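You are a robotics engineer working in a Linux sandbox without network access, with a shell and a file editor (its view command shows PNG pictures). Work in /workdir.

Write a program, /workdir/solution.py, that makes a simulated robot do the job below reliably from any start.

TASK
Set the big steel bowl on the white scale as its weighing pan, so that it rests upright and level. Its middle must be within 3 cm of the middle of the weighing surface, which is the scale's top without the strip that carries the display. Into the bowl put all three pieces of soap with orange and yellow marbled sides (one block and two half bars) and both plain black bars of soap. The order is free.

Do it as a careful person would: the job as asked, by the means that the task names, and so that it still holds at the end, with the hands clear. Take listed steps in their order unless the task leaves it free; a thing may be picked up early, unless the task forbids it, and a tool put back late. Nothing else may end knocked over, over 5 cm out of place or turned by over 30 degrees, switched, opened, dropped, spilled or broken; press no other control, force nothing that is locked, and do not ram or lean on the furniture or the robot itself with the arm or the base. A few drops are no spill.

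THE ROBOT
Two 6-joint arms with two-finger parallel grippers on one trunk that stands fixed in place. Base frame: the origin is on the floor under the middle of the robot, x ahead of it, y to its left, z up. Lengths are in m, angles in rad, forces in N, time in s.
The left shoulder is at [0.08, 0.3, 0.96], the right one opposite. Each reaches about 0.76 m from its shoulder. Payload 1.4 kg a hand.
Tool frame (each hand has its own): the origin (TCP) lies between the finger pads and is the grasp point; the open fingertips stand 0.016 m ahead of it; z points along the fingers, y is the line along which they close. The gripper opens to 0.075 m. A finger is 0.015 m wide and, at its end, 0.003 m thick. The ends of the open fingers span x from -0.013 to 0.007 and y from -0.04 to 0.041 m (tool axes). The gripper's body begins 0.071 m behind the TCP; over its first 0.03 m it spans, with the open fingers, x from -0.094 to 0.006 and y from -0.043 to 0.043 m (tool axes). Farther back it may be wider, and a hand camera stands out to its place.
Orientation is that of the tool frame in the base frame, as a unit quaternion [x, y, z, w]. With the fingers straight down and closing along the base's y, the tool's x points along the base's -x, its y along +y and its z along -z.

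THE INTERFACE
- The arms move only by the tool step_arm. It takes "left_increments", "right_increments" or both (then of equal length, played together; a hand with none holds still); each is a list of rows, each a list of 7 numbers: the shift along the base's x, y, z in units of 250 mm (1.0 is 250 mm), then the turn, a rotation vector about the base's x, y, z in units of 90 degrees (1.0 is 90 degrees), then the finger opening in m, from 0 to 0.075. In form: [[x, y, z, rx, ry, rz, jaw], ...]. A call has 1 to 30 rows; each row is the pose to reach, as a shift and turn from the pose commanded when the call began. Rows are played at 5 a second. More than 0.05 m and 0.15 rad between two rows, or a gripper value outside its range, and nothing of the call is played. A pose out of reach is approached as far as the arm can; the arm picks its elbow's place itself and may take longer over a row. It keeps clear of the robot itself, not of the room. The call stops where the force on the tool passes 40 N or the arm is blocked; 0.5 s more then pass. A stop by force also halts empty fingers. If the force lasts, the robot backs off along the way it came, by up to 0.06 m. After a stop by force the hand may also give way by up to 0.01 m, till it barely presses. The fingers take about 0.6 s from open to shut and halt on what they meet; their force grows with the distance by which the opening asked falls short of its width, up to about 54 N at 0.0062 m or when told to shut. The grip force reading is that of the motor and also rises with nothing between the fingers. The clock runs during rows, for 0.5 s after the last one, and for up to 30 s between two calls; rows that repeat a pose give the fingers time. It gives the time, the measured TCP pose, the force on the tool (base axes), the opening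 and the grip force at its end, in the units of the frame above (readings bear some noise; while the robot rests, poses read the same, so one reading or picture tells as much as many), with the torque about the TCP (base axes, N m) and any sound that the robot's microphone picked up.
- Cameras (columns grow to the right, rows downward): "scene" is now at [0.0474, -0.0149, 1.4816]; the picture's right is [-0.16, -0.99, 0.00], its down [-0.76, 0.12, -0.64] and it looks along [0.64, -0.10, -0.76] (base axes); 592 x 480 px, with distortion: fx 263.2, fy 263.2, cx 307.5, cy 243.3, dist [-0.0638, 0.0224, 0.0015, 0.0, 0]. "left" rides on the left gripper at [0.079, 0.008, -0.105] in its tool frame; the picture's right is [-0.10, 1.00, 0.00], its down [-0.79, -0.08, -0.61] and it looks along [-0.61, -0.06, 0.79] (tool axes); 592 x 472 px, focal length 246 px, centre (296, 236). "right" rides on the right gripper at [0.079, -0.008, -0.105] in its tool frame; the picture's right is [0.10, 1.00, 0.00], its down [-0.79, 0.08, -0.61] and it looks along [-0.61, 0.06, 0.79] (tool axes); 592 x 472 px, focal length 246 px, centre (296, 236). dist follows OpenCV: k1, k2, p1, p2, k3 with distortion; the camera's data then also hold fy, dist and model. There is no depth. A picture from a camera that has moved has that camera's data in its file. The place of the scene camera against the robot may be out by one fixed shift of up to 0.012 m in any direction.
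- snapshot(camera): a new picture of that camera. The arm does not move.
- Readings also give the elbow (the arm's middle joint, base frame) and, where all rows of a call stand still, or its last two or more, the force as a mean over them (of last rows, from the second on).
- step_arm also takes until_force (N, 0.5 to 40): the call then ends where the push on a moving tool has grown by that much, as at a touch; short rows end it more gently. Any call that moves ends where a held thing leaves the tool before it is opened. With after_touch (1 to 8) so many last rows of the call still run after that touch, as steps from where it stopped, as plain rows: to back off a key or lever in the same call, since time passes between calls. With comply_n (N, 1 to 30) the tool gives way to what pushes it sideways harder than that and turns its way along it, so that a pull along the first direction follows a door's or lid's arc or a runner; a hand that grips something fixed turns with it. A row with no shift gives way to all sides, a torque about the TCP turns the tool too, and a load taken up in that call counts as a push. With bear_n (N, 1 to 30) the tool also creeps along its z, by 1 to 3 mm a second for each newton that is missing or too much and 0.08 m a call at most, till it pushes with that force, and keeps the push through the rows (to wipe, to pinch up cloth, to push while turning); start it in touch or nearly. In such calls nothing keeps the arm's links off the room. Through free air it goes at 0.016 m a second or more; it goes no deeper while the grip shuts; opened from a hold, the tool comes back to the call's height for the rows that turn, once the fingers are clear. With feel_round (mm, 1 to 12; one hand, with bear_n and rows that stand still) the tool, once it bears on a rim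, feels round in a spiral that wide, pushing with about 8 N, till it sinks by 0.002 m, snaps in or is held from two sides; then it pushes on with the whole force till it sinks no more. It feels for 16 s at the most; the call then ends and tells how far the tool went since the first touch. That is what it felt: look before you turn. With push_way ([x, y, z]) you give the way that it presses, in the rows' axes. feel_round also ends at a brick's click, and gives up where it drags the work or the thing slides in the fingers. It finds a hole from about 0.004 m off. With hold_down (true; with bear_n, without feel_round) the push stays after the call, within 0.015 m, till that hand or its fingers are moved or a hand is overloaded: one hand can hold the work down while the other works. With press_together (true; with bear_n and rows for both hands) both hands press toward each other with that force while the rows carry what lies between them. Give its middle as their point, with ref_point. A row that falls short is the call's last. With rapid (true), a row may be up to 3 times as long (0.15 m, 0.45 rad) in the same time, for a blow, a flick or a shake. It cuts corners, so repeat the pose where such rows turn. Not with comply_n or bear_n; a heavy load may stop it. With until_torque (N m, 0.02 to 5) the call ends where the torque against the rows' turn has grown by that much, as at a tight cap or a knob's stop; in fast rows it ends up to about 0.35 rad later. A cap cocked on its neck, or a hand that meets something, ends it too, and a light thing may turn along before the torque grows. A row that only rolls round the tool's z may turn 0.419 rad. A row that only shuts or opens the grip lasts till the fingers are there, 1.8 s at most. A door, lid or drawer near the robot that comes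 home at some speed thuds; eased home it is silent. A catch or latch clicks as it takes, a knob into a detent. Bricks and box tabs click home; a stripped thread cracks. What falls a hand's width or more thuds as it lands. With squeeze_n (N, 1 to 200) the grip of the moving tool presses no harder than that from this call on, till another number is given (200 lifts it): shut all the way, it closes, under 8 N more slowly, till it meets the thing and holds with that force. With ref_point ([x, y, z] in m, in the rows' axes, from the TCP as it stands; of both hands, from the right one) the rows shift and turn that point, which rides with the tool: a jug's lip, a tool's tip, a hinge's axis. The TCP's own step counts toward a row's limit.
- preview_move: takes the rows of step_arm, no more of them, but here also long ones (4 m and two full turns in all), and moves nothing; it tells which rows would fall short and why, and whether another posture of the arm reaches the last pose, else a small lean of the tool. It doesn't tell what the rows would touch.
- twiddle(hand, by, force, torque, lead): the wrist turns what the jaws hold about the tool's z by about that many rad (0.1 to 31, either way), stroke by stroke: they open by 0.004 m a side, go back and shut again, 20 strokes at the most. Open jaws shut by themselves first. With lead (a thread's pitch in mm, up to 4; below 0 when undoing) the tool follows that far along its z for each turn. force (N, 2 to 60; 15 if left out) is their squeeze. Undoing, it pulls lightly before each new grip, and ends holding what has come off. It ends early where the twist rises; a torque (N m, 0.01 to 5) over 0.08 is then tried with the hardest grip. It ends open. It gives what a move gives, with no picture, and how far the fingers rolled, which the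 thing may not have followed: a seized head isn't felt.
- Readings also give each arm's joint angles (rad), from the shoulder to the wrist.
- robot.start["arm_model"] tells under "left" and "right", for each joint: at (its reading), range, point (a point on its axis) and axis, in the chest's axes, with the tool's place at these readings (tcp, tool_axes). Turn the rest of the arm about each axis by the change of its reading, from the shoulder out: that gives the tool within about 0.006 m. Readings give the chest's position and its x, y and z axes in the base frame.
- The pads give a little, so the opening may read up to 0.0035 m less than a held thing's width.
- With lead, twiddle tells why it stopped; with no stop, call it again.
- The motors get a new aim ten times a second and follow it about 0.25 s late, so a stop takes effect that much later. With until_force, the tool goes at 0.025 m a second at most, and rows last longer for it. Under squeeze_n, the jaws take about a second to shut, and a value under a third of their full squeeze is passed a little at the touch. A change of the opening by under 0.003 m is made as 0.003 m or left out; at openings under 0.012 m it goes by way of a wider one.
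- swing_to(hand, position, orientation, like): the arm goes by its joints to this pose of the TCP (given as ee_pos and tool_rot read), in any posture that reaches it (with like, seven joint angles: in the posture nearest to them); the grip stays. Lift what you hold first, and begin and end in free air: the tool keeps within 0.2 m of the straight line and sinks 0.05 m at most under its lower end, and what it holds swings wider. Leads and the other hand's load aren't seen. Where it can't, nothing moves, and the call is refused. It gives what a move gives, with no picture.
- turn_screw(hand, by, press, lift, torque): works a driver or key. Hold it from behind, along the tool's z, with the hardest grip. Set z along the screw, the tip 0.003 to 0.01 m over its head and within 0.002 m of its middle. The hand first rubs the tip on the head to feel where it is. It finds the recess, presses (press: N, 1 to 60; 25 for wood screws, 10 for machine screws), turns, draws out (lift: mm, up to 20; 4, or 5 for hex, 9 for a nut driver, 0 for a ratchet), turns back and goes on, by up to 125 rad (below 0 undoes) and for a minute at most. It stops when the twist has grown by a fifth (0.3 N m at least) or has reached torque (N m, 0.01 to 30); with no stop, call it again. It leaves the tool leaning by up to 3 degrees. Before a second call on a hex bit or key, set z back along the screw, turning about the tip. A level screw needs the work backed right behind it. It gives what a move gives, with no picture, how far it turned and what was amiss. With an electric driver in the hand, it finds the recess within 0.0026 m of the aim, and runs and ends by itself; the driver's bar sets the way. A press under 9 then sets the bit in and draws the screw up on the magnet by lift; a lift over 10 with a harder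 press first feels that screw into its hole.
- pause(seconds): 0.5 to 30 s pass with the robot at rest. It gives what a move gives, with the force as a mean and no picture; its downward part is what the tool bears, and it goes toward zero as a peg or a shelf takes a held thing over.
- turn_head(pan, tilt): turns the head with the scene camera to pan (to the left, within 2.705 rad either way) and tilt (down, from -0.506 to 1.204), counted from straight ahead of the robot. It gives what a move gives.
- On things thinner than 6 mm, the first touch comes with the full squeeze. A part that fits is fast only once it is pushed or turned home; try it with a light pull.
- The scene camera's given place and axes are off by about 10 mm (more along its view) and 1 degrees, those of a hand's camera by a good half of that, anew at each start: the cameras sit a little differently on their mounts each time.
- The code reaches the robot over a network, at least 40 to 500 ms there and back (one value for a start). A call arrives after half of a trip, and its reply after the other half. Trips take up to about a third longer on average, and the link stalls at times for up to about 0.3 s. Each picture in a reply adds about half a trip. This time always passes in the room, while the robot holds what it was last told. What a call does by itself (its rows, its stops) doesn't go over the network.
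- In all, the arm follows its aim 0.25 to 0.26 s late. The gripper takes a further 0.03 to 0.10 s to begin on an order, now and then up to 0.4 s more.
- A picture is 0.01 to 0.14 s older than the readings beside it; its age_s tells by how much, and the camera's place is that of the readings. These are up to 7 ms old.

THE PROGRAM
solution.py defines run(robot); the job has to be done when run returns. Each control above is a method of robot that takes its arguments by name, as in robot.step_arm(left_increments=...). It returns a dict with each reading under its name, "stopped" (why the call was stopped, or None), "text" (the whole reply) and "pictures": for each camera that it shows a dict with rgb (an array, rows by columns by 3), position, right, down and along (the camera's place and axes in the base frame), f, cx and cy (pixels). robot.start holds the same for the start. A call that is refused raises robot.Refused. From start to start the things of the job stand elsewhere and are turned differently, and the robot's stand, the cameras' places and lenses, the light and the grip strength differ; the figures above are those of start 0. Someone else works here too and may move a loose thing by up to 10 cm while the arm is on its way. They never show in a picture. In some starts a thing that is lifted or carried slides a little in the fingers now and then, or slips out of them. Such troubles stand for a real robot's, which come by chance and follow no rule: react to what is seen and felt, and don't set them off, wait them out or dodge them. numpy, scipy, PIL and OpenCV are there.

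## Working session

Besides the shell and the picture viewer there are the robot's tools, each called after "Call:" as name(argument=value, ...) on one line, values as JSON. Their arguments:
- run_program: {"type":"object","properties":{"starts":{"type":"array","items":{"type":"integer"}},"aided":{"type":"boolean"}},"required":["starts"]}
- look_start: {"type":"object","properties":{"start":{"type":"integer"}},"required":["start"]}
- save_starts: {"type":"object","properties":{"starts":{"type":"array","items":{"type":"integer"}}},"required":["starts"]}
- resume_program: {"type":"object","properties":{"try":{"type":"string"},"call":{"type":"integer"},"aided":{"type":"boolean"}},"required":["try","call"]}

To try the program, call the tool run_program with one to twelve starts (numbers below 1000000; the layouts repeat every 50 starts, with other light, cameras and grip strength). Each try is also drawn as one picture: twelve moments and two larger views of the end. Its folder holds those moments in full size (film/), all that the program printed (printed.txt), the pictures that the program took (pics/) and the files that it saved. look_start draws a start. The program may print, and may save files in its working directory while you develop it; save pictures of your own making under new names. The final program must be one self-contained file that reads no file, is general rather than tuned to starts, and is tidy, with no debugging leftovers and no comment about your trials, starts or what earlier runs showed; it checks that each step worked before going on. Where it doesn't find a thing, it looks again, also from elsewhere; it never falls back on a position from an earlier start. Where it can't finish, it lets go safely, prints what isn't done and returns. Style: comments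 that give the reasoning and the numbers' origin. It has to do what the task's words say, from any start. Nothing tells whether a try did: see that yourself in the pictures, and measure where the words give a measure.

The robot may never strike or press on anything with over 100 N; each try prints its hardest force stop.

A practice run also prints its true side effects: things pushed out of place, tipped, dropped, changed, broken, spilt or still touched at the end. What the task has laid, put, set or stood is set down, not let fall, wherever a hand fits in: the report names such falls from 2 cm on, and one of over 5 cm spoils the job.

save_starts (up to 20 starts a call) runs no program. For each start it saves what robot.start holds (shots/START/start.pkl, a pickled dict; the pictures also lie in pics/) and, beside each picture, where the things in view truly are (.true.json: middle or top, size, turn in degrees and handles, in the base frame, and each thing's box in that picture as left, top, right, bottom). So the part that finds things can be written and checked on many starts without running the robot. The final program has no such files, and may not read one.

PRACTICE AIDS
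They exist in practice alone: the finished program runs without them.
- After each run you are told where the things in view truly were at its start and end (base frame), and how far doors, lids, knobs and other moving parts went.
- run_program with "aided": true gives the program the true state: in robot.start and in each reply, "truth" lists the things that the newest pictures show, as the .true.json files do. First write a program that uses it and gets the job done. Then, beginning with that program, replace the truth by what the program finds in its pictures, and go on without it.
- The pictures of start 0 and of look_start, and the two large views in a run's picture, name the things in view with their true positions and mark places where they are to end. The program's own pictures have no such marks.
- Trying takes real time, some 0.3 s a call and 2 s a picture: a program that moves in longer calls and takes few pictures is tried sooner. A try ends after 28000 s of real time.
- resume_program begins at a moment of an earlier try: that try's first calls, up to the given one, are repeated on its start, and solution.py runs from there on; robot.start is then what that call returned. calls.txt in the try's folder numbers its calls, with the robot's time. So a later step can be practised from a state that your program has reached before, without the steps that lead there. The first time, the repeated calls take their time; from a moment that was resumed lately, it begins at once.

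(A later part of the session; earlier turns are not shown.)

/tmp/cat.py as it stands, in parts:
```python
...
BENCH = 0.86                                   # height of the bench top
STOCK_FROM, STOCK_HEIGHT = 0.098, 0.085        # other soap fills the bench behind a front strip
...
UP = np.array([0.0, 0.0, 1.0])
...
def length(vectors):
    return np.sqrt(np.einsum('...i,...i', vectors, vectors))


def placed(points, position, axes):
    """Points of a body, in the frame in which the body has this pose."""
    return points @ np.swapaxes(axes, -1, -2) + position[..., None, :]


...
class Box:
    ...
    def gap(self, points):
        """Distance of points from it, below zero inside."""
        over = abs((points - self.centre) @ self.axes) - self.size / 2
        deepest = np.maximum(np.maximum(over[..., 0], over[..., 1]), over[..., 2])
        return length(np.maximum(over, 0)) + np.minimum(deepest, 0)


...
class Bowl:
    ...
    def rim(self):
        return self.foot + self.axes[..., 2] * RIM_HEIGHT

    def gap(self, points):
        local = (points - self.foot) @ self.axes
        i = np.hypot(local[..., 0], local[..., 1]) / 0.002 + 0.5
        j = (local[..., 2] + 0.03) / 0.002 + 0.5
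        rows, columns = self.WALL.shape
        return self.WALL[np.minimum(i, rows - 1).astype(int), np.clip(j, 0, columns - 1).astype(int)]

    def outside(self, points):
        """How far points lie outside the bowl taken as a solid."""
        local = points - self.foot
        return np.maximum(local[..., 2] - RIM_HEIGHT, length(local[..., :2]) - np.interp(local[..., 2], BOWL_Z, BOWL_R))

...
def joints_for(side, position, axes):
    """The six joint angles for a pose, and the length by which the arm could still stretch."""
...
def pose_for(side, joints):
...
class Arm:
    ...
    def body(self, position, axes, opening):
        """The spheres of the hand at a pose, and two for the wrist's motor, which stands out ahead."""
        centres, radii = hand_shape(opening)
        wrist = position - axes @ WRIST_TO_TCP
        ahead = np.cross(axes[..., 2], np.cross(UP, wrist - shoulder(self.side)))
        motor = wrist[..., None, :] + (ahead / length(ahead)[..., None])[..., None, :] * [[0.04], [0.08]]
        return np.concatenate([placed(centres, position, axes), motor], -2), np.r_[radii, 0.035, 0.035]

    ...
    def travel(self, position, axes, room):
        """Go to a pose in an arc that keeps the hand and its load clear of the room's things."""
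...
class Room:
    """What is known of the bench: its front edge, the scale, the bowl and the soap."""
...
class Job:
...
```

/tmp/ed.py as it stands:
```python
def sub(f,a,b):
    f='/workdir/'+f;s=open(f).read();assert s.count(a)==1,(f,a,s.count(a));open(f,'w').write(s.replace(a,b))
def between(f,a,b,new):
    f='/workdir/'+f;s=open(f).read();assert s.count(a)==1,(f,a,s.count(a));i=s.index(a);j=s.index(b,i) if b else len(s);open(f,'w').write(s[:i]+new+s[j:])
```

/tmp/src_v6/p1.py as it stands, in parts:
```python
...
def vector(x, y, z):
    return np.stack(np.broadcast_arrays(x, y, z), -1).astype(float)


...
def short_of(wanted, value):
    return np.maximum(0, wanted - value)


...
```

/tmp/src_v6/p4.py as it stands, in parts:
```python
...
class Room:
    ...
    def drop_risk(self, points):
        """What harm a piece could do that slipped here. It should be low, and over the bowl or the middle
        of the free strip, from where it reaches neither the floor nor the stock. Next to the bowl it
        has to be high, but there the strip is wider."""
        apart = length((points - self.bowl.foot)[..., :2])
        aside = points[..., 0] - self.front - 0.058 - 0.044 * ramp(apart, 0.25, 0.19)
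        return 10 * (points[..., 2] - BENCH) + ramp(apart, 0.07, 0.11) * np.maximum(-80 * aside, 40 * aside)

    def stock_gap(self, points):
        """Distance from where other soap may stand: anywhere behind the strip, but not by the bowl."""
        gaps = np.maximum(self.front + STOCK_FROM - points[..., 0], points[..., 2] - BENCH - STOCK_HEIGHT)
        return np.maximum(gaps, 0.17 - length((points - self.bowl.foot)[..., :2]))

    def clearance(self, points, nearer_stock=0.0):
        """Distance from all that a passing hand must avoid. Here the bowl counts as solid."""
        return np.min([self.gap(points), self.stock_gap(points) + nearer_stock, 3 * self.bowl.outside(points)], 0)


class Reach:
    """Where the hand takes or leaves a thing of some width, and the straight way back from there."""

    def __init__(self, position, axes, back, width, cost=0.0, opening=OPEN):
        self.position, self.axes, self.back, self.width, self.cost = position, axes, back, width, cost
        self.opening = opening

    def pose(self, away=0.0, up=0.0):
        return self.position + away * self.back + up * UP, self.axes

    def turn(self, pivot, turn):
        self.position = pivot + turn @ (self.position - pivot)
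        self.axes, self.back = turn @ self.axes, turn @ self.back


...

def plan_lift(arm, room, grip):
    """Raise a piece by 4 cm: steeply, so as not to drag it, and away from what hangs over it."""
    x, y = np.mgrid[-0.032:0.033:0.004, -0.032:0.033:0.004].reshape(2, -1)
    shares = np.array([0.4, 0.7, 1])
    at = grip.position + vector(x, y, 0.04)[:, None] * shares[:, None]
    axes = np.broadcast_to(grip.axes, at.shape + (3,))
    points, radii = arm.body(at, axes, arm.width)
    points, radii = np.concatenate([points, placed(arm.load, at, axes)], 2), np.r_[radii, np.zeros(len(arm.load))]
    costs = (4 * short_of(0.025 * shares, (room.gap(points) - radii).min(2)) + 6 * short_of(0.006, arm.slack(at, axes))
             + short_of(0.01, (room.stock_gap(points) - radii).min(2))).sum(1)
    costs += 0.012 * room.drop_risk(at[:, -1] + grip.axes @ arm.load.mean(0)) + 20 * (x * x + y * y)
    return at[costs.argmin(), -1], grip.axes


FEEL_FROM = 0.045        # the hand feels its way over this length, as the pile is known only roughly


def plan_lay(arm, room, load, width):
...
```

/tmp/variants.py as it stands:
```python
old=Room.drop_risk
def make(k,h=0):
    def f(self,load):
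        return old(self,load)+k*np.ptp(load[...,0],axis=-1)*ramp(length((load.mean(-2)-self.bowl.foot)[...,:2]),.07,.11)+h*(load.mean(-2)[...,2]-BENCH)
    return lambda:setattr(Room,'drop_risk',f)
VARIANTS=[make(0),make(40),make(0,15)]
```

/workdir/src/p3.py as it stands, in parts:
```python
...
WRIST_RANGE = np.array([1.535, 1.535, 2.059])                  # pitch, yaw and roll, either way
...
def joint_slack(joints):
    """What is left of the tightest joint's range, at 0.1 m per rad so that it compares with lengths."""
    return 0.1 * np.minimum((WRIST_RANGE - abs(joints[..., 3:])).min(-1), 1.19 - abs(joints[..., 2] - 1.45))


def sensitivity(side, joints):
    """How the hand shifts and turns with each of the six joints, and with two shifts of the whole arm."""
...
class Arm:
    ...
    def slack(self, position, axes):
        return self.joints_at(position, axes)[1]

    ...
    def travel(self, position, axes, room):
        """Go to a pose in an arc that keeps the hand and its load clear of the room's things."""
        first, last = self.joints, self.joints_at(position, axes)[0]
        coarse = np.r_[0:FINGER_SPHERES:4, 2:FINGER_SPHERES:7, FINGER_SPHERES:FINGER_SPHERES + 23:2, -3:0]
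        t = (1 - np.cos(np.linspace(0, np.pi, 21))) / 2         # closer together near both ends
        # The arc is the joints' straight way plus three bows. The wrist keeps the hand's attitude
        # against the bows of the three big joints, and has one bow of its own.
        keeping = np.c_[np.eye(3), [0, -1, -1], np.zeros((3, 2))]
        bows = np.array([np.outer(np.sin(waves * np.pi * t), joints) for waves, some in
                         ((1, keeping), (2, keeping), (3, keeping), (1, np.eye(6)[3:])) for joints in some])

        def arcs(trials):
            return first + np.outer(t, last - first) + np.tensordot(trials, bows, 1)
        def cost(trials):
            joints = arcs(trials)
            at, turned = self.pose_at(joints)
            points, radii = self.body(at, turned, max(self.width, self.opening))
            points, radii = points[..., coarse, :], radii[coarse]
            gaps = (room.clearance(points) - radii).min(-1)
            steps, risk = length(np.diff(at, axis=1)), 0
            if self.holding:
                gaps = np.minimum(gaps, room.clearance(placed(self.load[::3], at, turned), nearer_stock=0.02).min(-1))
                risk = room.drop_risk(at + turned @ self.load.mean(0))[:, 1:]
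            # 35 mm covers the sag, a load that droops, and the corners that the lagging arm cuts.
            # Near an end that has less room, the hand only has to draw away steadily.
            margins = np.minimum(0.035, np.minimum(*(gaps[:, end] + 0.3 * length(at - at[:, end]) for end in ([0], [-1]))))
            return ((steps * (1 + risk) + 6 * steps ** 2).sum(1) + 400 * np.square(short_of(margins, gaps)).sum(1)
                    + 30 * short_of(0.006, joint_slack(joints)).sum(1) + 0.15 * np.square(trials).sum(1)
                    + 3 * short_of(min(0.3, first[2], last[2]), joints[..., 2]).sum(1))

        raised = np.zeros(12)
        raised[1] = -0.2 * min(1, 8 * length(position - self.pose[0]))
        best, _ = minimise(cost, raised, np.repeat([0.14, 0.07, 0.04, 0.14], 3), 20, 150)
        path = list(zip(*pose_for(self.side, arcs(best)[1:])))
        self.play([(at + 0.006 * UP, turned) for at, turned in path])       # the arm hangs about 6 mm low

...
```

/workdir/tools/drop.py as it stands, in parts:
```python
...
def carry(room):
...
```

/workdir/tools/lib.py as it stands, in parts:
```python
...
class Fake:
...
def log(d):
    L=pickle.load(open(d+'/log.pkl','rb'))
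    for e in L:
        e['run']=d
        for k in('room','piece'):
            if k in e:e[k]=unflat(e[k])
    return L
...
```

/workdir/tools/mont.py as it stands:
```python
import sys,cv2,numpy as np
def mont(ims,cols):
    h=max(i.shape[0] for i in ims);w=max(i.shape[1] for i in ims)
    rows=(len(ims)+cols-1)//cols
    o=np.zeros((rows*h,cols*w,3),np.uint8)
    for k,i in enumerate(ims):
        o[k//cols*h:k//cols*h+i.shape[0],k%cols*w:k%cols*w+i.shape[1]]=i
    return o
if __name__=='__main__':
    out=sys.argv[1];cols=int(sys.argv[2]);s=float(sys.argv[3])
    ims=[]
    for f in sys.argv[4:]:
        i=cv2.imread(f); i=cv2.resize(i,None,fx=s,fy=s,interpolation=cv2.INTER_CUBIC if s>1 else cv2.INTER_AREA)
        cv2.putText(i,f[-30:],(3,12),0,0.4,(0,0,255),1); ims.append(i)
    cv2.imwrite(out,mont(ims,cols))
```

```bash
cd /workdir; cat tools/lib.py | head -40; cat > tools/carry.py <<'E'
# usage: carry.py RUNGLOB : replans the carry of each black bar and prints the gaps to the bowl along it
exec(open('/workdir/tools/lib.py').read())
M={}
for d in sorted(glob.glob('/workdir/runs/'+sys.argv[1])):
    L=log(d);moves,plays=pickle.load(open(d+'/moves.pkl','rb'))
    for i,e in enumerate(L):
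        if e['what']!='peek' or e['label']!='took' or len(e['load'])>200 or L[i-1].get('piece') is None:continue
        pc=L[i-1]['piece']
        if pc.kind!='black bar' and len(sys.argv)<3:continue
        nxt=[x for x in L[i+1:i+2] if x['what']=='sight_bowl']
        if not nxt:continue
        room=L[i-1]['room'];room.pieces=[p for p in room.pieces if length(p.centre-pc.centre)>.001]
        job=Job(Fake(0));arm=job.left;arm.errors[:]=0
        pl=[p for p in plays if e['call']<p[5]<nxt[0]['call'] and p[0]==1]
        rd=L[i-1]['reading'];ps=L[i-1]['pose']
        arm.load=e['load'];arm.width=arm.held_width=e['width'];arm.opening=0
        k=int(np.argmax([length(pose_for(1,a[2])[0]-pose_for(1,b[2])[0]) for a,b in zip(pl,pl[1:])]))
        arm.errors[6:9]=ps[0]-rd[0];dR=ps[1]@rd[1].T
        p0,R0=pose_for(1,pl[k][2]);p1,R1=pose_for(1,pl[k+1][1])
        arm.joints=joints_for(1,p0,dR@R0)[0];got=[]
        arm.play=lambda poses,*a,**k:got.extend(poses)
        arm.travel(p1+arm.errors[6:9]-.006*UP,dR@R1,room)
        out=[]
        for p,R in got:
            p=p+arm.errors[6:9]-.006*UP;pts,rad=arm.body(p,R,arm.width)
            out.append((min((room.bowl.gap(pts)-rad)),room.bowl.gap(placed(arm.load,p,R)).min()))
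        out=np.array(out)*1000
        hit=max(f[1] for f in nxt[0]['fits'])<.22
        print(d[-11:],e['call'],'HIT' if hit else '   ','lead',np.round((pose_for(1,pl[k][1])[0]-p0)*1000).astype(int),'hand %.0f load'%out[:,0].min(),' '.join('%.0f'%x for x in out[:14,1]))
E
sed -i 's/^RESUME = .*/RESUME = None/' dev/harness.py; OMP_NUM_THREADS=1 python tools/carry.py "02[59]*"
```

```text
import sys,pickle,json,glob,time
sys.path.insert(0,'/workdir/tools')
from mont import mont
src=''.join(open(f).read() for f in sorted(glob.glob('/workdir/src/p?.py')))
open('/tmp/cat.py','w').write(src);exec(compile(src,'/tmp/cat.py','exec'))
np.set_printoptions(precision=3,suppress=True,linewidth=200)
def start(n): return pickle.load(open(f'/workdir/shots/{n}/start.pkl','rb'))
def truth(n):
    d=json.load(open(f'/workdir/shots/{n}/pics/000_scene.true.json'));return d if isinstance(d,list) else d['things']
def T(t,name): return [o for o in t if name in o['name']]
def bgr(v,s=1,g=1):
    return cv2.resize((255*np.clip(v.rgb[...,::-1],0,1)**g).astype(np.uint8),None,fx=s,fy=s,interpolation=cv2.INTER_CUBIC)
def seg(im,v,A,B,col,s=1):
    a,b=[((v.pixels(np.array(P))+.5)*s-.5)*16 for P in(A,B)]
    for p,q in zip(a,b):
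        if abs(np.r_[p,q]).max()<1e6:cv2.line(im,tuple(map(int,p)),tuple(map(int,q)),col,1,cv2.LINE_AA,4)
E12=[(a,b) for a in range(8) for b in range(a+1,8) if bin(a^b).count('1')==1]
def drawbox(im,v,b,col,s=1):
    C=b.corners();seg(im,v,C[[a for a,_ in E12]],C[[a for _,a in E12]],col,s)
def drawrim(im,v,foot,col,s=1):
    a=np.linspace(0,2*np.pi,80)
    for r in(RIM_OUTER,RIM_INNER):
        P=vector(r*np.cos(a),r*np.sin(a),RIM_HEIGHT)+foot;seg(im,v,P[:-1:2],P[1::2],col,s)
def true_room(t,bowl_on=True):
    pan=np.array(T(t,'pan')[0]['top']);o=pan*[1,1,0];k=[x for x in t if x['name']=='marbled soap bar'][0]
    P=[Box('marbled block',k['centre'],np.radians(k['yaw']+28+90),[.044,.036,.089]),
       Box('marbled half bar',o+[-.066,.29,.916],np.radians(72),[.091,.023,.038]),Box('marbled half bar',o+[-.067,.289,.879],np.radians(72),[.091,.023,.038]),
       Box('black bar',o+[-.022,.147,.9005],np.pi/2,[.088,.058,.027]),Box('black bar',o+[-.026,.141,.8735],np.pi/2,[.088,.058,.027])]
    b=np.array(T(t,'bowl')[0]['centre'])
    r=Room();r.front,r.scale,r.bowl,r.pieces=pan[0]-.114,Box('scale',o+[.018,0,.869],0,SCALE),Bowl(pan if bowl_on else [b[0],b[1],BENCH]),P;return r
def true_stock(pan):
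    o=pan*[1,1,0];return [Box('',o+[.016,.312,.901],0,[.06,.108,.082]),Box('',o+[.136,.444,.893],0,[.3,.09,.066]),Box('',o+[.205,.229,.893],0,[.3,.088,.066]),Box('',o+[.22,.34,.893],0,[.3,.09,.066])]
class Fake:
    def __init__(s,n): s.start=start(n)
def describe(R):
    z=R[:,2];return f'tilt {np.degrees(np.arccos(-z[2])):.0f}'
def parked():
    out=[]
    for d in sorted(glob.glob('/workdir/runs/012_start*')):
        L=pickle.load(open(d+'/log.pkl','rb'));n=int(d.split('start')[1]);out.append((n,L['scene']['pictures']['scene']))
025_start37 213 HIT lead [ 4 -1  6] hand 28 load 11 11 11 9 1 1 5 14 19 23 26 29 31 33
025_start37 297     lead [ 5 -3 20] hand 36 load 18 22 25 22 28 33 34 38 38 36 34 35 37 37
025_start37 346     lead [ 4 -3 18] hand 8 load 19 19 23 28 31 29 25 17 15 19 21 34 36 32
025_start38 241 HIT lead [  3 -13  28] hand -2 load -3 -3 -3 -2 -3 -3 -2 -3 -3 -3 -3 -1 0 6
025_start39 207     lead [ 3 -3 21] hand 36 load 13 15 22 21 26 28 31 32 33 35 35 35 35 35
025_start39 258     lead [ 4 -2 16] hand 28 load 17 19 22 26 28 22 26 30 32 32 35 37 33 29
025_start52 203 HIT lead [  3 -16  29] hand -4 load -3 -1 -2 -2 -2 -2 -3 -2 -2 -3 -1 4 9 14
025_start52 287     lead [ 3 -2 18] hand 36 load 14 18 22 19 24 30 32 32 35 37 37 36 36 36
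025_start52 332     lead [ 4 -2 16] hand 36 load 25 26 30 37 35 38 33 30 34 38 38 35 34 33
025_start55 197     lead [ 2 -1 11] hand 36 load 18 20 23 25 28 33 33 33 32 34 37 37 35 33
025_start55 239     lead [ 6 -2 15] hand 36 load 25 28 32 39 46 48 44 40 36 30 33 37 35 31
025_start59 210     lead [ 3 -1 15] hand 36 load 15 17 20 18 26 30 33 34 35 38 39 39 37 35
025_start59 254     lead [ 5 -1 17] hand 35 load 20 22 25 32 30 34 35 33 33 35 35 34 33 31
029_start60 215 HIT lead [ 1 -2 18] hand 25 load 10 11 13 12 2 3 7 19 25 29 35 36 36 35
029_start60 311     lead [ 1 -3 19] hand 37 load 19 25 32 35 44 40 32 38 45 45 45 38 31 28
029_start60 366     lead [ 3 -2 18] hand 23 load 21 23 27 26 21 13 8 4 9 20 30 38 40 33
029_start61 208     lead [ 2 -2 15] hand 36 load 16 20 25 25 28 26 26 31 35 35 35 35 36 35
029_start61 256     lead [ 4 -3 15] hand 13 load 20 22 24 28 29 27 24 30 25 31 32 33 35 37
029_start62 231     lead [ 2 -1 13] hand 36 load 19 21 25 24 29 32 34 33 33 35 35 35 35 34
029_start62 279     lead [ 4 -4 17] hand 36 load 24 25 28 32 38 40 41 37 28 27 32 33 33 38
029_start63 214     lead [ 1 -3 13] hand 36 load 21 23 26 26 24 25 23 26 31 35 36 36 35 34
029_start63 257     lead [ 4 -3 17] hand 36 load 26 27 29 31 34 36 37 29 22 26 38 41 37 33
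029_start64 202     lead [ 2 -2 11] hand 36 load 14 17 18 20 20 27 31 33 33 34 33 33 33 34
029_start64 240     lead [ 4 -2 12] hand 25 load 24 25 26 28 30 31 28 28 28 33 28 32 32 35
029_start65 201     lead [ 2  0 16] hand 36 load 17 19 23 25 31 34 33 31 33 35 36 35 35 35
029_start65 252     lead [-2  0 14] hand 36 load 24 24 25 32 28 34 35 34 33 34 38 39 41 39
029_start66 239 HIT lead [  7 -15  24] hand 2 load -2 -2 -3 -3 -2 -2 -3 -2 -2 -2 -3 -1 1 8
029_start66 310 HIT lead [  5 -15  26] hand 0 load -3 -3 -2 -2 -3 -3 -3 -3 -3 -1 -3 3 16 28
029_start66 512     lead [ 5 -1 11] hand 36 load 18 22 27 25 31 34 35 34 33 35 35 34 35 37
029_start66 616 HIT lead [ 4 -1 14] hand 20 load 48 45 41 34 30 21 14 5 -3 -3 4 11 15 15
029_start66 694     lead [ 4 -2 13] hand 20 load 50 43 37 27 18 2 -2 -2 3 12 18 23 24 27
029_start67 221     lead [ 2 -1 18] hand 36 load 11 16 23 31 34 32 29 30 33 40 44 43 40 35
029_start67 275     lead [ 4 -2 18] hand 22 load 18 19 22 23 22 15 6 2 5 11 28 39 39 30
029_start68 213     lead [ 2 -2 15] hand 36 load 12 15 19 23 21 24 24 25 29 35 37 37 35 33
029_start68 260     lead [ 1 -1 13] hand 36 load 21 22 24 27 28 31 29 28 32 29 31 39 41 37
029_start69 196     lead [ 4 -2 15] hand 36 load 19 21 26 27 34 36 35 32 35 37 37 37 35 34
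029_start69 242     lead [ 5 -3 14] hand 34 load 24 24 27 29 35 43 46 45 40 38 33 32 35 39
```

```bash
cd /workdir; python - <<'E'
exec(open('/workdir/tools/lib.py').read())
M,Pl=pickle.load(open('runs/029_start67/moves.pkl','rb'))
for p in Pl:
    if 70<=p[5]<=86: print(p[5],p[3],np.round(pose_for(p[0],p[1])[0]*1000),np.round(pose_for(p[0],p[2])[0]*1000),np.round(np.degrees(p[1])),np.round(np.degrees(p[2])))
L=log('runs/029_start67')
ims=[]
for e in L:
    if e['call'] in(70,77):
        ims.append(cv2.resize(e['pic']['rgb'][...,::-1],None,fx=.8,fy=.8))
        print(e['call'],[(o['name'][:10],np.round(np.array(o['centre'])*1000).tolist(),o['yaw'],o['tilt']) for o in e['truth'] if 'clay' in o['name'] or o['name']=='marbled soap bar'])
cv2.imwrite('view/a.png',np.hstack(ims))
E
```

```text
71 False [536. 402. 968.] [535. 404. 973.] [ 23.  41.  43.  70. -17. -75.] [ 23.  40.  43.  70. -17. -75.]
72 False [537. 402. 958.] [536. 404. 964.] [ 23.  42.  43.  70. -17. -74.] [ 23.  41.  43.  70. -17. -74.]
73 False [536. 401. 956.] [535. 404. 961.] [ 23.  43.  43.  70. -17. -74.] [ 23.  42.  43.  70. -17. -74.]
74 False [540. 399. 940.] [537. 401. 943.] [ 22.  43.  46.  67. -17. -75.] [ 23.  42.  46.  67. -17. -75.]
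75 False [541. 398. 941.] [539. 401. 944.] [ 22.  43.  45.  67. -17. -75.] [ 22.  43.  45.  67. -17. -75.]
76 False [541. 398. 941.] [539. 401. 944.] [ 22.  43.  45.  67. -17. -75.] [ 22.  43.  45.  67. -17. -75.]
78 True [557. 399. 984.] [566. 406. 981.] [ 21.  52.  20.  83. -17. -76.] [ 22.  51.  22.  79. -17. -75.]
79 True [549. 396. 988.] [569. 409. 983.] [ 22.  52.  19.  86. -17. -76.] [ 22.  52.  20.  80. -16. -75.]
80 True [543. 392. 991.] [568. 408. 982.] [ 22.  51.  20.  87. -18. -76.] [ 22.  52.  20.  80. -16. -76.]
81 True [542. 390. 994.] [570. 406. 989.] [ 22.  50.  20.  87. -19. -76.] [ 22.  52.  20.  80. -17. -76.]
82 True [546. 391. 993.] [576. 409. 989.] [ 22.  51.  19.  87. -19. -76.] [ 22.  52.  19.  79. -17. -76.]
84 True [ 518.  -17. 1105.] [ 517.  -14. 1095.] [-35.  40.  18.  59.   2.  -2.] [-35.  41.  18.  60.   3.  -3.]
85 True [ 519.  -19. 1110.] [ 519.  -17. 1091.] [-35.  37.  23.  55.   2.  -2.] [-35.  39.  23.  56.   2.  -2.]
86 True [ 519.  -19. 1116.] [ 518.  -17. 1095.] [-35.  37.  23.  54.   2.  -2.] [-35.  39.  23.  56.   2.  -2.]
70 [('marbled so', [539.0, 393.0, 904.0], 161.0, 0), ('clay soap ', [608.0, 364.0, 893.0], -90.0, 0), ('clay soap ', [630.0, 364.0, 893.0], -90.0, 0)]
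77 [('marbled so', [544.0, 393.0, 907.0], 162.0, 9), ('clay soap ', [608.0, 364.0, 893.0], -90.0, 0), ('clay soap ', [630.0, 364.0, 893.0], -90.0, 0)]
```

View /workdir/view/a.png

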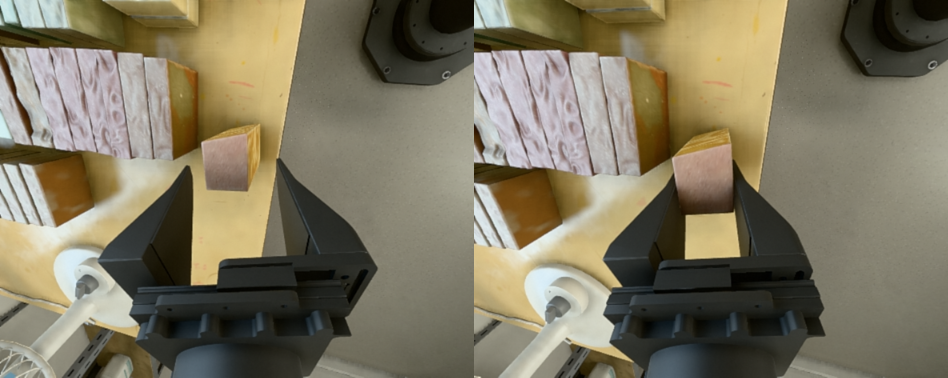

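```bash
cd /workdir; python - <<'E'
import pickle,glob,numpy as np
for d in sorted(glob.glob('runs/02[0-59]*')):
    try:M,Pl=pickle.load(open(d+'/moves.pkl','rb'))
    except Exception:continue
    out=[]
    for j in (3,4,5):
        A=np.degrees(np.array([(p[1][j],p[2][j]) for p in Pl]));lim=(88,88,118)[j-3]
        k=abs(A[:,0])>lim-10
        if k.any():
            i=np.argmax(abs(A[:,0]));out.append('j%d cmd %.0f read %.0f maxread %.0f worst %.1f'%(j,*A[i],abs(A[:,1]).max(),(abs(A[k,0])-abs(A[k,1])).max()))
    if out:print(d[-11:],' | '.join(out))
E
```

```text
020_start12 j3 cmd 84 read 85 maxread 85 worst 0.6 | j5 cmd 112 read 112 maxread 112 worst 0.6
020_start13 j3 cmd 85 read 85 maxread 85 worst 1.0
020_start14 j3 cmd 87 read 88 maxread 88 worst 1.5
020_start16 j3 cmd 87 read 86 maxread 86 worst 1.2 | j5 cmd -112 read -112 maxread 112 worst 0.2
020_start18 j3 cmd 84 read 85 maxread 85 worst 0.4
020_start19 j3 cmd 86 read 85 maxread 85 worst 0.4
020_start21 j3 cmd 87 read 88 maxread 88 worst 0.8
020_start22 j3 cmd 86 read 85 maxread 85 worst 0.9
020_start23 j3 cmd 84 read 84 maxread 84 worst 0.5
020_start24 j3 cmd 84 read 84 maxread 84 worst 0.5 | j5 cmd -116 read -115 maxread 116 worst 0.6
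021_start25 j3 cmd 84 read 83 maxread 83 worst 0.9
021_start26 j3 cmd 84 read 85 maxread 85 worst 0.2
021_start27 j3 cmd 87 read 84 maxread 84 worst 3.1 | j5 cmd -113 read -112 maxread 112 worst 0.6
021_start28 j3 cmd 85 read 84 maxread 84 worst 0.7
021_start29 j3 cmd 85 read 84 maxread 85 worst 1.3 | j5 cmd -109 read -108 maxread 108 worst 0.9
021_start30 j3 cmd 86 read 86 maxread 86 worst 0.3 | j5 cmd -111 read -110 maxread 110 worst 0.4
022_start31 j3 cmd 87 read 87 maxread 87 worst 1.2 | j5 cmd -112 read -112 maxread 112 worst 0.6
022_start32 j3 cmd 87 read 86 maxread 86 worst 0.9
022_start33 j3 cmd 85 read 84 maxread 84 worst 2.1 | j5 cmd -117 read -118 maxread 118 worst 0.5
022_start35 j3 cmd 87 read 87 maxread 89 worst 0.9 | j5 cmd -111 read -110 maxread 110 worst 0.5
023_start26 j3 cmd 87 read 88 maxread 88 worst 1.0
023_start27 j3 cmd 87 read 85 maxread 85 worst 2.4 | j5 cmd -113 read -112 maxread 112 worst 0.6
023_start33 j3 cmd 84 read 85 maxread 85 worst -0.0 | j5 cmd -117 read -117 maxread 117 worst 0.6
023_start34 j3 cmd 87 read 84 maxread 88 worst 4.4
023_start36 j3 cmd 87 read 88 maxread 88 worst 0.6 | j5 cmd -117 read -117 maxread 117 worst 0.8
024_start26 j3 cmd 87 read 88 maxread 90 worst 1.2 | j5 cmd 114 read 114 maxread 114 worst 0.5
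024_start34 j3 cmd 87 read 87 maxread 87 worst 1.3
024_start37 j3 cmd 87 read 81 maxread 84 worst 6.0 | j5 cmd 115 read 115 maxread 116 worst 1.0
024_start38 j3 cmd 87 read 88 maxread 88 worst 0.9 | j5 cmd -108 read -108 maxread 108 worst 0.5
025_start37 j3 cmd 85 read 84 maxread 84 worst 0.8
025_start38 j3 cmd 84 read 84 maxread 84 worst 0.6
025_start39 j3 cmd 84 read 84 maxread 84 worst 1.1 | j5 cmd -113 read -112 maxread 112 worst 0.7
025_start52 j3 cmd 86 read 85 maxread 85 worst 0.5
025_start55 j3 cmd 83 read 84 maxread 84 worst -0.5
025_start59 j3 cmd 84 read 84 maxread 85 worst 0.1
029_start60 j3 cmd 84 read 83 maxread 83 worst 0.5
029_start61 j3 cmd 84 read 84 maxread 84 worst 0.1 | j5 cmd -112 read -112 maxread 112 worst 0.6
029_start62 j3 cmd 84 read 84 maxread 84 worst 0.7
029_start63 j3 cmd 84 read 84 maxread 84 worst 0.4
029_start64 j3 cmd 87 read 87 maxread 87 worst 0.3
029_start65 j3 cmd 84 read 84 maxread 85 worst 0.6
029_start66 j3 cmd 87 read 87 maxread 89 worst 3.1 | j5 cmd -110 read -110 maxread 110 worst 0.3
029_start67 j3 cmd 87 read 79 maxread 83 worst 8.8
029_start68 j3 cmd 87 read 89 maxread 89 worst 1.1
029_start69 j3 cmd 84 read 85 maxread 85 worst 0.4
```

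```bash
cd /workdir; python - <<'E'
exec(open('/tmp/ed.py').read())
between('src/p4.py','def plan_lift','FEEL_FROM =','''def plan_lift(arm, room, grip):
    """Raise a piece by 4 cm: steeply, so as not to drag it, and away from what hangs over it."""
    x, y = np.mgrid[-0.04:0.041:0.004, -0.04:0.041:0.004].reshape(2, -1)
    shares = np.array([0.4, 0.7, 1])
    at = grip.position + vector(x, y, 0.04)[:, None] * shares[:, None]
    axes = np.broadcast_to(grip.axes, at.shape + (3,))
    points, radii = arm.body(at, axes, arm.width)
    points, radii = np.concatenate([points, placed(arm.load, at, axes)], 2), np.r_[radii, np.zeros(len(arm.load))]
    things, bowl, stock = ((gap(points) - radii).min(2) for gap in (room.gap, room.bowl.outside, room.stock_gap))
    costs = (3 * short_of(0.025 * shares, things) + 4 * short_of(0.025 * shares, bowl) + short_of(0.01, stock)
             + 6 * short_of(0.006, arm.slack(at, axes))).sum(1)
    costs += 2 * np.maximum(x, 0) * (stock.min(1) < 0.01)     # once at the stock, no farther in
    costs += 0.012 * room.drop_risk(at[:, -1] + grip.axes @ arm.load.mean(0)) + 20 * (x * x + y * y)
    return at[costs.argmin(), -1], grip.axes


''')
sub('src/p3.py','''    """What is left of the tightest joint's range, at 0.1 m per rad so that it compares with lengths."""
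    return 0.1 * np.minimum((WRIST_RANGE - abs(joints[..., 3:])).min(-1), 1.19 - abs(joints[..., 2] - 1.45))
''','''    """What is left of the tightest joint's range, at 0.1 m per rad so that it compares with lengths.
    The pitch, which is often near its stop, may meet it some degrees before its reading says so."""
    wrist = WRIST_RANGE - (0.06, 0, 0) - abs(joints[..., 3:])
    return 0.1 * np.minimum(wrist.min(-1), 1.19 - abs(joints[..., 2] - 1.45))
''')
sub('src/p3.py','''                gaps = np.minimum(gaps, room.clearance(placed(self.load[::3], at, turned), nearer_stock=0.02).min(-1))
''','''                gaps = np.minimum(gaps, room.clearance(placed(outer, at, turned), nearer_stock=0.02).min(-1))
''')
sub('src/p3.py','''        t = (1 - np.cos(np.linspace(0, np.pi, 21))) / 2 ''','''        outer = self.load[np.argsort(-length(self.load - self.load.sum(0) / max(1, len(self.load))))]
        t = (1 - np.cos(np.linspace(0, np.pi, 21))) / 2 ''')
E
grep -n "def skin" -A6 src/p1.py | head -8; grep -B1 -A3 "^\[20[12]|" runs/029_start64/debug.txt | cut -c1-150 | head; grep "GRIP black" runs/029_start64/debug.txt | cut -c1-170
```

```text
129:    def skin(self):
130-        """Points on its faces, at most about 15 mm apart."""
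131-        steps = [np.linspace(-0.5, 0.5, int(np.ceil(side / 0.015)) + 1) for side in self.size]
132-        grid = np.array(list(itertools.product(*steps)))
133-        return placed(grid[abs(grid).max(1) > 0.49] * self.size, self.centre, self.axes)
134-
135-    def gap(self, points):
--
[192|348]    piece 0.74[ 0 -2 -3]2 err [ 0 -2  6] [-0.8 -0.5  3.2]
[201|358]    took 60
[202|358]    peek took ('tar', [493, 117, 901], -90.0, 0)
[202|358]    lift [-28  32  40] from edge 61
[205|361] LAY p[-29  28  84] head -44 tilt 38 bank -0 mid [-25  28  58] back [-0.119  0.114  0.986] cost 0.066
[209|371]    bowl 0.51[ 1 -2  3]2 err [-7  0  2] [-2.3  0.6  2.2]
[219|381]    feel 10 lags 0 1 2 6 7 6 10 12 side [-2  1  0] above plan 17 range 16
[185|330] GRIP black bar rel [-1 20 12] p[488 132 913] head 91 tilt 14 bank -0 w 58 75 at [-20 141 900] 91 0.0 back [-0.011  0.44   0.898] cost 0.083
[228|395] GRIP black bar rel [-1 25  8] p[485 136 881] head -79 tilt 43 bank 0 w 58 75 at [-22 140 874] 91 0.0 back [-0.049  0.239  0.97 ] cost 0.104
```

```bash
cd /workdir; python - <<'E'
exec(open('/tmp/ed.py').read())
sub('src/p3.py','''        outer = self.load[np.argsort(-length(self.load - self.load.sum(0) / max(1, len(self.load))))]
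''','')
between('src/p3.py','''            gaps = (room.clearance(points) - radii).min(-1)''','''        raised = np.zeros(12)''','''            gaps = (room.clearances(points) - radii).min(-1)
            steps, risk = length(np.diff(at, axis=1)), 0
            if self.holding:
                gaps = np.vstack([gaps, room.clearances(placed(self.load, at, turned), nearer_stock=0.02).min(-1)])
                risk = room.drop_risk(at + turned @ self.load.mean(0))[:, 1:]
            # 35 mm covers the sag, a load that droops, and the corners that the lagging arm cuts.
            # From what is nearer than that at an end, the hand only has to draw away steadily.
            margins = np.minimum(0.035, np.minimum(*(gaps[..., end] + 0.3 * length(at - at[:, end]) for end in ([0], [-1]))))
            return ((steps * (1 + risk) + 6 * steps ** 2).sum(1) + 400 * np.square(short_of(margins, gaps)).sum((0, 2))
                    + 30 * short_of(0.006, joint_slack(joints)).sum(1) + 0.15 * np.square(trials).sum(1)
                    + 3 * short_of(min(0.3, first[2], last[2]), joints[..., 2]).sum(1))

''')
between('src/p4.py','    def clearance(self','class Reach','''    def clearances(self, points, nearer_stock=0.0):
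        """Distances from what a passing hand must avoid: the things, the stock, and the bowl as a solid."""
        return np.array([self.gap(points), self.stock_gap(points) + nearer_stock, 3 * self.bowl.outside(points)])


''')
s=open('tools/carry.py').read()
s=s.replace("        arm.joints=joints_for(1,p0,dR@R0)[0];got=[]\n","""        gp,gR=e['pose'];arm.joints=joints_for(1,gp-arm.errors[6:9],gR)[0]
        lp,_=plan_lift(arm,room,Reach(gp,gR,UP,0));arm.joints=joints_for(1,lp-arm.errors[6:9],gR)[0];got=[];t0=time.time()
""")
s=s.replace("        out=[]\n","        out=[];t0=time.time()-t0\n")
s=s.replace("room.bowl.gap(placed(arm.load,p,R)).min()))","room.bowl.gap(placed(arm.load,p,R)).min(),min(room.stock_gap(pts)-rad),room.stock_gap(placed(arm.load,p,R)).min(),(p+R@arm.load.mean(0))[0]-room.front))")
s=s.replace("""'lead',np.round((pose_for(1,pl[k][1])[0]-p0)*1000).astype(int),'hand %.0f load'%out[:,0].min(),' '.join('%.0f'%x for x in out[:14,1]))""","""'%.0fs'%t0,str(np.round((lp-gp)*1000).astype(int).tolist()[:2]).replace(' ',''),'bowl h%.0f l%.0f/%.0f stock h%.0f l%.0f edge %.0f'%(out[:,0].min(),out[0,1],out[2:,1].min(),*out[:,2:].min(0)))""")
open('tools/carry.py','w').write(s)
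E
grep -n "clearance" src/*.py tools/*.py /tmp/variants.py | grep -v clearances | cut -c1-100; OMP_NUM_THREADS=1 python tools/carry.py "02[59]*"
```

```text
025_start37 213 HIT 2s [0,40] bowl h36 l22/27 stock h-8 l-15 edge 46
025_start37 297     2s [-40,40] bowl h36 l26/29 stock h10 l3 edge 49
025_start37 346     2s [-20,40] bowl h36 l23/24 stock h-8 l-6 edge 59
025_start38 241 HIT 2s [-40,40] bowl h36 l17/27 stock h7 l7 edge 53
025_start39 207     2s [-40,40] bowl h36 l23/26 stock h9 l10 edge 52
025_start39 258     2s [-24,36] bowl h29 l26/16 stock h1 l4 edge 54
025_start52 203 HIT 2s [-40,40] bowl h36 l17/26 stock h7 l8 edge 53
025_start52 287     2s [-36,40] bowl h36 l25/30 stock h6 l6 edge 37
025_start52 332     2s [-24,36] bowl h36 l25/18 stock h-5 l-3 edge 45
025_start55 197     2s [-40,40] bowl h36 l25/28 stock h8 l7 edge 53
025_start55 239     2s [-32,32] bowl h36 l24/24 stock h2 l9 edge 51
025_start59 210     2s [-36,40] bowl h36 l25/25 stock h3 l7 edge 57
025_start59 254     2s [-24,36] bowl h35 l25/17 stock h-5 l-1 edge 66
029_start60 215 HIT 2s [-12,40] bowl h36 l17/26 stock h-9 l-13 edge 46
029_start60 311     2s [-32,40] bowl h37 l26/24 stock h3 l2 edge 63
029_start60 366     2s [-16,40] bowl h36 l27/26 stock h-11 l-9 edge 71
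029_start61 208     1s [-40,40] bowl h36 l25/29 stock h8 l7 edge 53
029_start61 256     1s [-28,36] bowl h36 l24/20 stock h0 l7 edge 54
029_start62 231     2s [-32,40] bowl h36 l25/31 stock h2 l2 edge 62
029_start62 279     2s [-24,36] bowl h36 l25/30 stock h-4 l-1 edge 67
029_start63 214     2s [-36,40] bowl h36 l26/33 stock h3 l4 edge 59
029_start63 257     2s [-24,32] bowl h36 l25/25 stock h-7 l-2 edge 68
029_start64 202     2s [-40,40] bowl h36 l23/28 stock h8 l8 edge 52
029_start64 240     2s [-16,36] bowl h36 l25/32 stock h-11 l-8 edge 74
029_start65 201     1s [-40,40] bowl h36 l23/29 stock h10 l11 edge 51
029_start65 252     1s [-24,36] bowl h36 l25/23 stock h-1 l1 edge 64
029_start66 239 HIT 2s [-40,40] bowl h36 l19/27 stock h20 l12 edge 41
029_start66 310 HIT 1s [-36,40] bowl h36 l17/27 stock h15 l13 edge 46
029_start66 512     2s [-20,40] bowl h36 l25/28 stock h14 l5 edge 47
029_start66 616 HIT 1s [-12,16] bowl h26 l45/23 stock h-25 l-42 edge 85
029_start66 694     2s [-24,12] bowl h26 l51/24 stock h-20 l-42 edge 85
029_start67 221     2s [-40,40] bowl h36 l21/29 stock h5 l6 edge 54
029_start67 275     2s [-20,40] bowl h36 l26/24 stock h-8 l-8 edge 63
029_start68 213     2s [-40,40] bowl h36 l25/30 stock h5 l8 edge 54
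029_start68 260     2s [-28,36] bowl h36 l24/25 stock h-0 l7 edge 54
029_start69 196     2s [-40,40] bowl h36 l25/22 stock h8 l11 edge 52
029_start69 242     2s [-24,36] bowl h35 l24/19 stock h-4 l5 edge 55
```

```bash
cd /workdir; python - <<'E'
exec(open('/tmp/ed.py').read())
between('src/p4.py','    def stock_gap(self','    def clearances','''    def stock_gap(self, points):
        """Distance from where other soap may stand: anywhere behind the strip, but not by the bowl.
        Within 25 cm of the pan the strip is 6 cm wider."""
        before = self.front + STOCK_FROM - points[..., 0]
        to_pan, to_bowl = (length((points - middle)[..., :2]) for middle in (self.pan, self.bowl.foot))
        return np.max([before, np.minimum(before + 0.06, 0.25 - to_pan), 0.17 - to_bowl,
                       points[..., 2] - BENCH - STOCK_HEIGHT], 0)

''')
E
OMP_NUM_THREADS=1 python tools/carry.py "02[59]*" | awk 'NR%2==1 || /HIT/'; sed -n 1,60p tools/drop.py | cut -c1-220; cat /tmp/variants.py | head -20
```

```text
025_start37 213 HIT 2s [0,40] bowl h36 l22/26 stock h15 l10 edge 46
025_start37 346     2s [-4,40] bowl h36 l22/24 stock h7 l6 edge 59
025_start38 241 HIT 2s [0,40] bowl h36 l14/23 stock h12 l10 edge 57
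025_start39 207     1s [0,40] bowl h36 l20/26 stock h13 l11 edge 63
025_start52 203 HIT 1s [4,40] bowl h36 l15/23 stock h12 l11 edge 56
025_start52 332     2s [0,36] bowl h36 l24/18 stock h11 l12 edge 45
025_start55 239     2s [-4,36] bowl h36 l24/24 stock h9 l9 edge 76
025_start59 254     1s [0,40] bowl h35 l25/17 stock h7 l6 edge 66
029_start60 215 HIT 2s [-12,40] bowl h36 l16/25 stock h16 l10 edge 46
029_start60 311     2s [-12,40] bowl h37 l22/24 stock h15 l10 edge 78
029_start61 208     2s [-8,40] bowl h36 l22/29 stock h11 l9 edge 61
029_start62 231     2s [0,40] bowl h36 l21/27 stock h17 l9 edge 70
029_start63 214     2s [4,40] bowl h36 l23/29 stock h13 l9 edge 72
029_start64 202     2s [0,40] bowl h36 l19/23 stock h15 l10 edge 82
029_start65 201     2s [-24,40] bowl h36 l21/28 stock h15 l8 edge 63
029_start66 239 HIT 2s [-36,40] bowl h36 l19/26 stock h19 l15 edge 47
029_start66 310 HIT 2s [0,40] bowl h36 l12/23 stock h20 l12 edge 82
029_start66 512     2s [-20,40] bowl h36 l25/28 stock h24 l16 edge 47
029_start66 616 HIT 2s [-40,12] bowl h26 l42/23 stock h12 l19 edge 84
029_start66 694     2s [-40,12] bowl h28 l51/24 stock h10 l16 edge 88
029_start67 275     2s [-12,40] bowl h36 l24/24 stock h7 l6 edge 63
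029_start68 260     2s [0,36] bowl h36 l23/25 stock h5 l9 edge 74
029_start69 242     2s [0,36] bowl h36 l21/19 stock h7 l10 edge 85
import os;os.environ['OMP_NUM_THREADS']='1'
exec(open('/workdir/tools/lib.py').read())
cv2.setNumThreads(1)
from multiprocessing import Pool
I3=np.eye(3)
def field(room):
    o=room.pan*[1,1,0]
    stock=[Box('',o+[.016,.305,.901],I3,[.06,.108,.082]),Box('',o+[.136,.444,.893],I3,[.3,.09,.066]),Box('',o+[.205,.229,.893],I3,[.3,.088,.066]),Box('',o+[.22,.34,.893],I3,[.3,.09,.066]),Box('',[room.front+.5,0,BENCH-.1
    lo=o+[-.25,-.2,.75];G=lo+.003*np.stack(np.mgrid[0:150,0:290,0:110],-1)
    D=np.min([b.gap(G) for b in stock+room.pieces+[room.scale,room.bowl]],0);N=np.stack(np.gradient(D),-1);N/=length(N)[...,None]+1e-9
    return lo,D,N
def fall(F,size,p,R,v,w,mu=.8):
    lo,D,Nn=F;g=np.array(list(itertools.product(*[np.linspace(-.5,.5,int(s/.022)+2) for s in size])));pts=g[(abs(g)>.49).sum(1)>=2]*size
    J=(size@size-size**2)/12;dt=.001;p,R,v,w=[x.copy() for x in(p,R,v,w)];act=np.arange(len(p));out=p.copy()
    for it in range(1100):
        r=pts@np.swapaxes(R,1,2);q=(r+p[:,None]-lo)/.003;i=np.clip(np.round(q),0,np.array(D.shape)-1).astype(int);d=D[i[...,0],i[...,1],i[...,2]]
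        a,b=np.nonzero(d<.003);n=Nn[tuple(i[a,b].T)];d=d[a,b]+((q[a,b]-i[a,b]).clip(-.5,.5)*n).sum(1)*.003;k=d<0;a,b,n,d=a[k],b[k],n[k],d[k]
        v[:,2]-=9.81*dt
        if len(a):
            rr=r[a,b];cnt=np.bincount(a,minlength=len(p))[a];u=v[a]+np.cross(w[a],rr);un=(u*n).sum(1);ut=u-un[:,None]*n;s=length(ut)
            fn=np.maximum(0,-d*6000-un*160)/cnt*dt;f=n*fn[:,None]-ut/(s+1e-9)[:,None]*np.minimum(mu*fn,.2*s/cnt)[:,None]
            dv=np.zeros_like(v);dl=np.zeros_like(v);np.add.at(dv,a,f);np.add.at(dl,a,np.cross(rr,f));v+=dv
            w+=np.einsum('nij,nj->ni',R,np.einsum('nij,ni->nj',R,dl)/J)
        p+=v*dt;R=rotation(w*dt)@R
        if it%25==24:
            out[act]=p;k=(p[:,2]>.8)&((length(v)+.04*length(w)>.006)|(it<120));act,p,R,v,w=act[k],p[k],R[k],v[k],w[k]
            if not len(act):break
    return out
def carry(room):
    job=Job(Fake(0));arm=job.left;job.room=room;piece,_,g=job.choose();room.pieces.remove(piece)
    arm.load=(piece.skin()-g.position)@g.axes;arm.width=arm.held_width=g.width;arm.opening=0
    lay=plan_lay(arm,room,arm.load,g.width);lowest=placed(arm.load,*lay.pose())[:,2].min()
    above=arm.eased(*lay.pose((room.bowl.foot[2]+RIM_HEIGHT+0.02-lowest)/lay.back[2]));F=field(room);res=[]
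    for variant in VARIANTS:
        variant();P=[plan_lift(arm,room,g)];arm.joints=arm.joints_at(*P[-1])[0]
        arm.play=lambda poses,*a,**k:P.extend((a-.006*UP,b) for a,b in poses);arm.travel(*above,room)
        at=np.array([p[0] for p in P]);ax=np.array([p[1] for p in P]);s=np.r_[0,np.cumsum(length(np.diff(at,axis=0))+.05*length(turn_between(ax[:-1],ax[1:])))]
        rng=np.random.default_rng(1);n=240;u=(np.arange(n)+.5)/n*s[-1];k=np.searchsorted(s,u)-1;f=((u-s[k])/(s[k+1]-s[k]))[:,None]
        pos=at[k]+f*(at[k+1]-at[k])+rng.normal(0,.005,(n,3));A=rotation(f*turn_between(ax[k],ax[k+1]))@ax[k]
        off=A@arm.load.mean(0);w=np.cross(off,-UP)/.03*rng.uniform(0,3,(n,1))+rng.normal(0,.7,(n,3))
        R=rotation(w*.06)@A@g.axes.T@piece.axes;v=(at[k+1]-at[k])/.2*.8
        end=fall(F,piece.size,pos+off,R,v,w);floor=end[:,2]<.82;inb=room.bowl.outside(end)<0;stock=~floor&~inb&(end[:,0]>room.front+.11)
        res.append((floor.reshape(6,-1).mean(1),stock.mean(),inb.mean(),s[-1],end-room.pan*(1,1,0),pos+off-room.pan*(1,1,0),floor,inb))
    return piece.kind+('^' if piece.bottom>.875 else ''),res
exec(open('/tmp/variants.py').read())
rooms=[]
for run in sys.argv[1].split(','):
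    L=log('/workdir/runs/'+run);seen=set()
    for e in L:
        if e['what']=='survey' and 'label' not in e and length(e['room'].bowl.foot-e['room'].pan)<.03 and e['room'].pieces and len(e['room'].pile) not in seen:seen.add(len(e['room'].pile));rooms.append(e['room'])
with Pool(2) as P:R=P.map(carry,rooms)
for kind in sorted({r[0] for r in R}):
    for i in range(len(VARIANTS)):
        X=[r[1][i] for r in R if r[0]==kind];fl=np.mean([x[0] for x in X],0)
        print('%-18s v%d floor %4.1f%%'%(kind,i,100*fl.mean()),(100*fl).round().astype(int),'behind %2.0f%% bowl %2.0f%% len %.0f'%tuple(np.mean([x[1:4] for x in X],0)*(100,100,1000)),[int(100*x[0].mean()) for x in X])
print('all',[round(100*np.mean([r[1][i][0].mean() for r in R]),1) for i in range(len(VARIANTS))])

ims=[]
for i in range(len(VARIANTS)):
  for kinds in(('marbled block',),('marbled half bar','marbled half bar^'),('black bar','black bar^')):
old=Room.drop_risk
def make(k,h=0):
    def f(self,load):
        return old(self,load)+k*np.ptp(load[...,0],axis=-1)*ramp(length((load.mean(-2)-self.bowl.foot)[...,:2]),.07,.11)+h*(load.mean(-2)[...,2]-BENCH)
    return lambda:setattr(Room,'drop_risk',f)
VARIANTS=[make(0),make(40),make(0,15)]
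```

```bash
cd /workdir; cat > /tmp/variants.py <<'E'
old=Room.clearances
def make(k,s):
    def f(self,points,nearer_stock=0.0):
        g=old(self,points,nearer_stock and s)
        if nearer_stock:g[0]+=k*(points[...,2]<self.bowl.rim[2])
        return g
    return lambda:setattr(Room,'clearances',f)
VARIANTS=[make(0,.02),make(.012,.02),make(0.012,.027)]
E
sed -i 's/if e\[.what.\]==.survey. and .label. not in e and length/if e["what"]=="survey" and len(e["room"].pile)>=int(os.environ.get("FROM",0)) and "label" not in e and length/' tools/drop.py; time FROM=3 python tools/drop.py 029_start61,029_start62,029_start64,029_start65,029_start67,025_start55 2>&1 | cut -c1-200
```

```text
black bar          v0 floor  0.0% [0 0 0 0 0 0] behind 13% bowl 34% len 383 [0, 0, 0, 0, 0, 0]
black bar          v1 floor  0.1% [0 0 0 0 0 0] behind 13% bowl 33% len 380 [0, 0, 0, 0, 0, 0]
black bar          v2 floor  0.1% [0 0 0 0 0 0] behind 13% bowl 32% len 380 [0, 0, 0, 0, 0, 0]
black bar^         v0 floor  0.5% [0 2 1 0 0 0] behind 14% bowl 40% len 353 [0, 0, 0, 0, 0, 0]
black bar^         v1 floor  0.1% [0 0 1 0 0 0] behind 14% bowl 39% len 350 [0, 0, 0, 0, 0, 0]
black bar^         v2 floor  0.2% [0 1 0 0 0 0] behind 16% bowl 37% len 351 [0, 0, 0, 0, 0, 0]
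all [np.float64(0.2), np.float64(0.1), np.float64(0.1)]
real	1m7.338s
user	2m1.729s
sys	0m8.624s
```

```bash
cd /workdir; cp -r src /tmp/src_v7; OMP_NUM_THREADS=1 python tools/strays.py "029_start66" | cut -c1-200 | tail -n +4; python - <<'E'
exec(open('/workdir/tools/lib.py').read())
L=log('runs/029_start66')
for e in L:
    if e['what']=='sight_piece' and 455<e['call']<512:
        print(e['call'],'pc',np.round(e['piece'].centre*1000),' '.join('%.2f z%.0f h%.0f %s'%(f[1],f[0][2]*1000,f[4][1][2]*1000,np.round(f[3]*1000).astype(int).tolist()) for f in e['fits']),np.round((e['pose'][0]-e['reading'][0])*1000))
E
```

```text
BAD 029_start66 179 27s half[-70,260,879] t0 e15
BAD 029_start66 331 15s lack[33,149,886] t29 e77 lack[-26,141,873] t0 e23
BAD 029_start66 393 14s lack[34,152,886] t27 e56 lack[-26,141,873] t0 e16
BAD 029_start66 459 3s lack[35,151,873] t0 e65 lack[-38,143,873] t0 e15
ok  029_start66 540 11s lack[35,151,873] t0 e13
ok  029_start66 634 11s lack[38,152,873] t0 e13
463 pc [469.  60. 900.] 0.63 z900 h27 [5, 34, -8] 0.78 z892 h58 [-2, -2, -1] 0.57 z900 h27 [3, -12, -8] 0.53 z916 h58 [-4, -9, -7] 0.68 z903 h58 [5, -3, -7] 0.71 z913 h27 [1, 7, 9] [ 1. -3.  8.]
465 pc [469.  60. 900.] 0.47 z900 h27 [6, -6, 3] [ -1. -42.  12.]
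468 pc [469.  60. 900.] 0.48 z900 h27 [4, -8, -5] [ -5. -39.   9.]
482 pc [469.  60. 900.] 0.60 z900 h27 [4, 35, -9] 0.75 z892 h58 [-2, -3, 0] 0.72 z901 h27 [-3, 10, 8] 0.52 z916 h58 [1, -2, -3] 0.68 z913 h27 [5, -2, 2] 0.65 z903 h58 [4, -4, -13] [ 1. -4.  7.]
485 pc [469.  60. 900.] 0.46 z900 h27 [7, -15, -9] [  0. -44.  11.]
488 pc [469.  60. 900.] 0.46 z900 h27 [3, -11, -2] [ -4. -39.  16.]
502 pc [469.  60. 900.] 0.60 z900 h27 [10, 0, -30] 0.78 z892 h58 [-2, -2, -1] 0.59 z900 h27 [2, -8, -5] 0.73 z901 h27 [-2, 10, 9] 0.51 z916 h58 [0, -6, -5] 0.69 z913 h27 [6, -11, -4] [ 1. -4.  8.]
505 pc [469.  60. 900.] 0.69 z900 h27 [11, -18, -11] [ -1. -20.  25.]
508 pc [469.  60. 900.] 0.71 z900 h27 [3, -12, -5] [ -7. -12.  31.]
```

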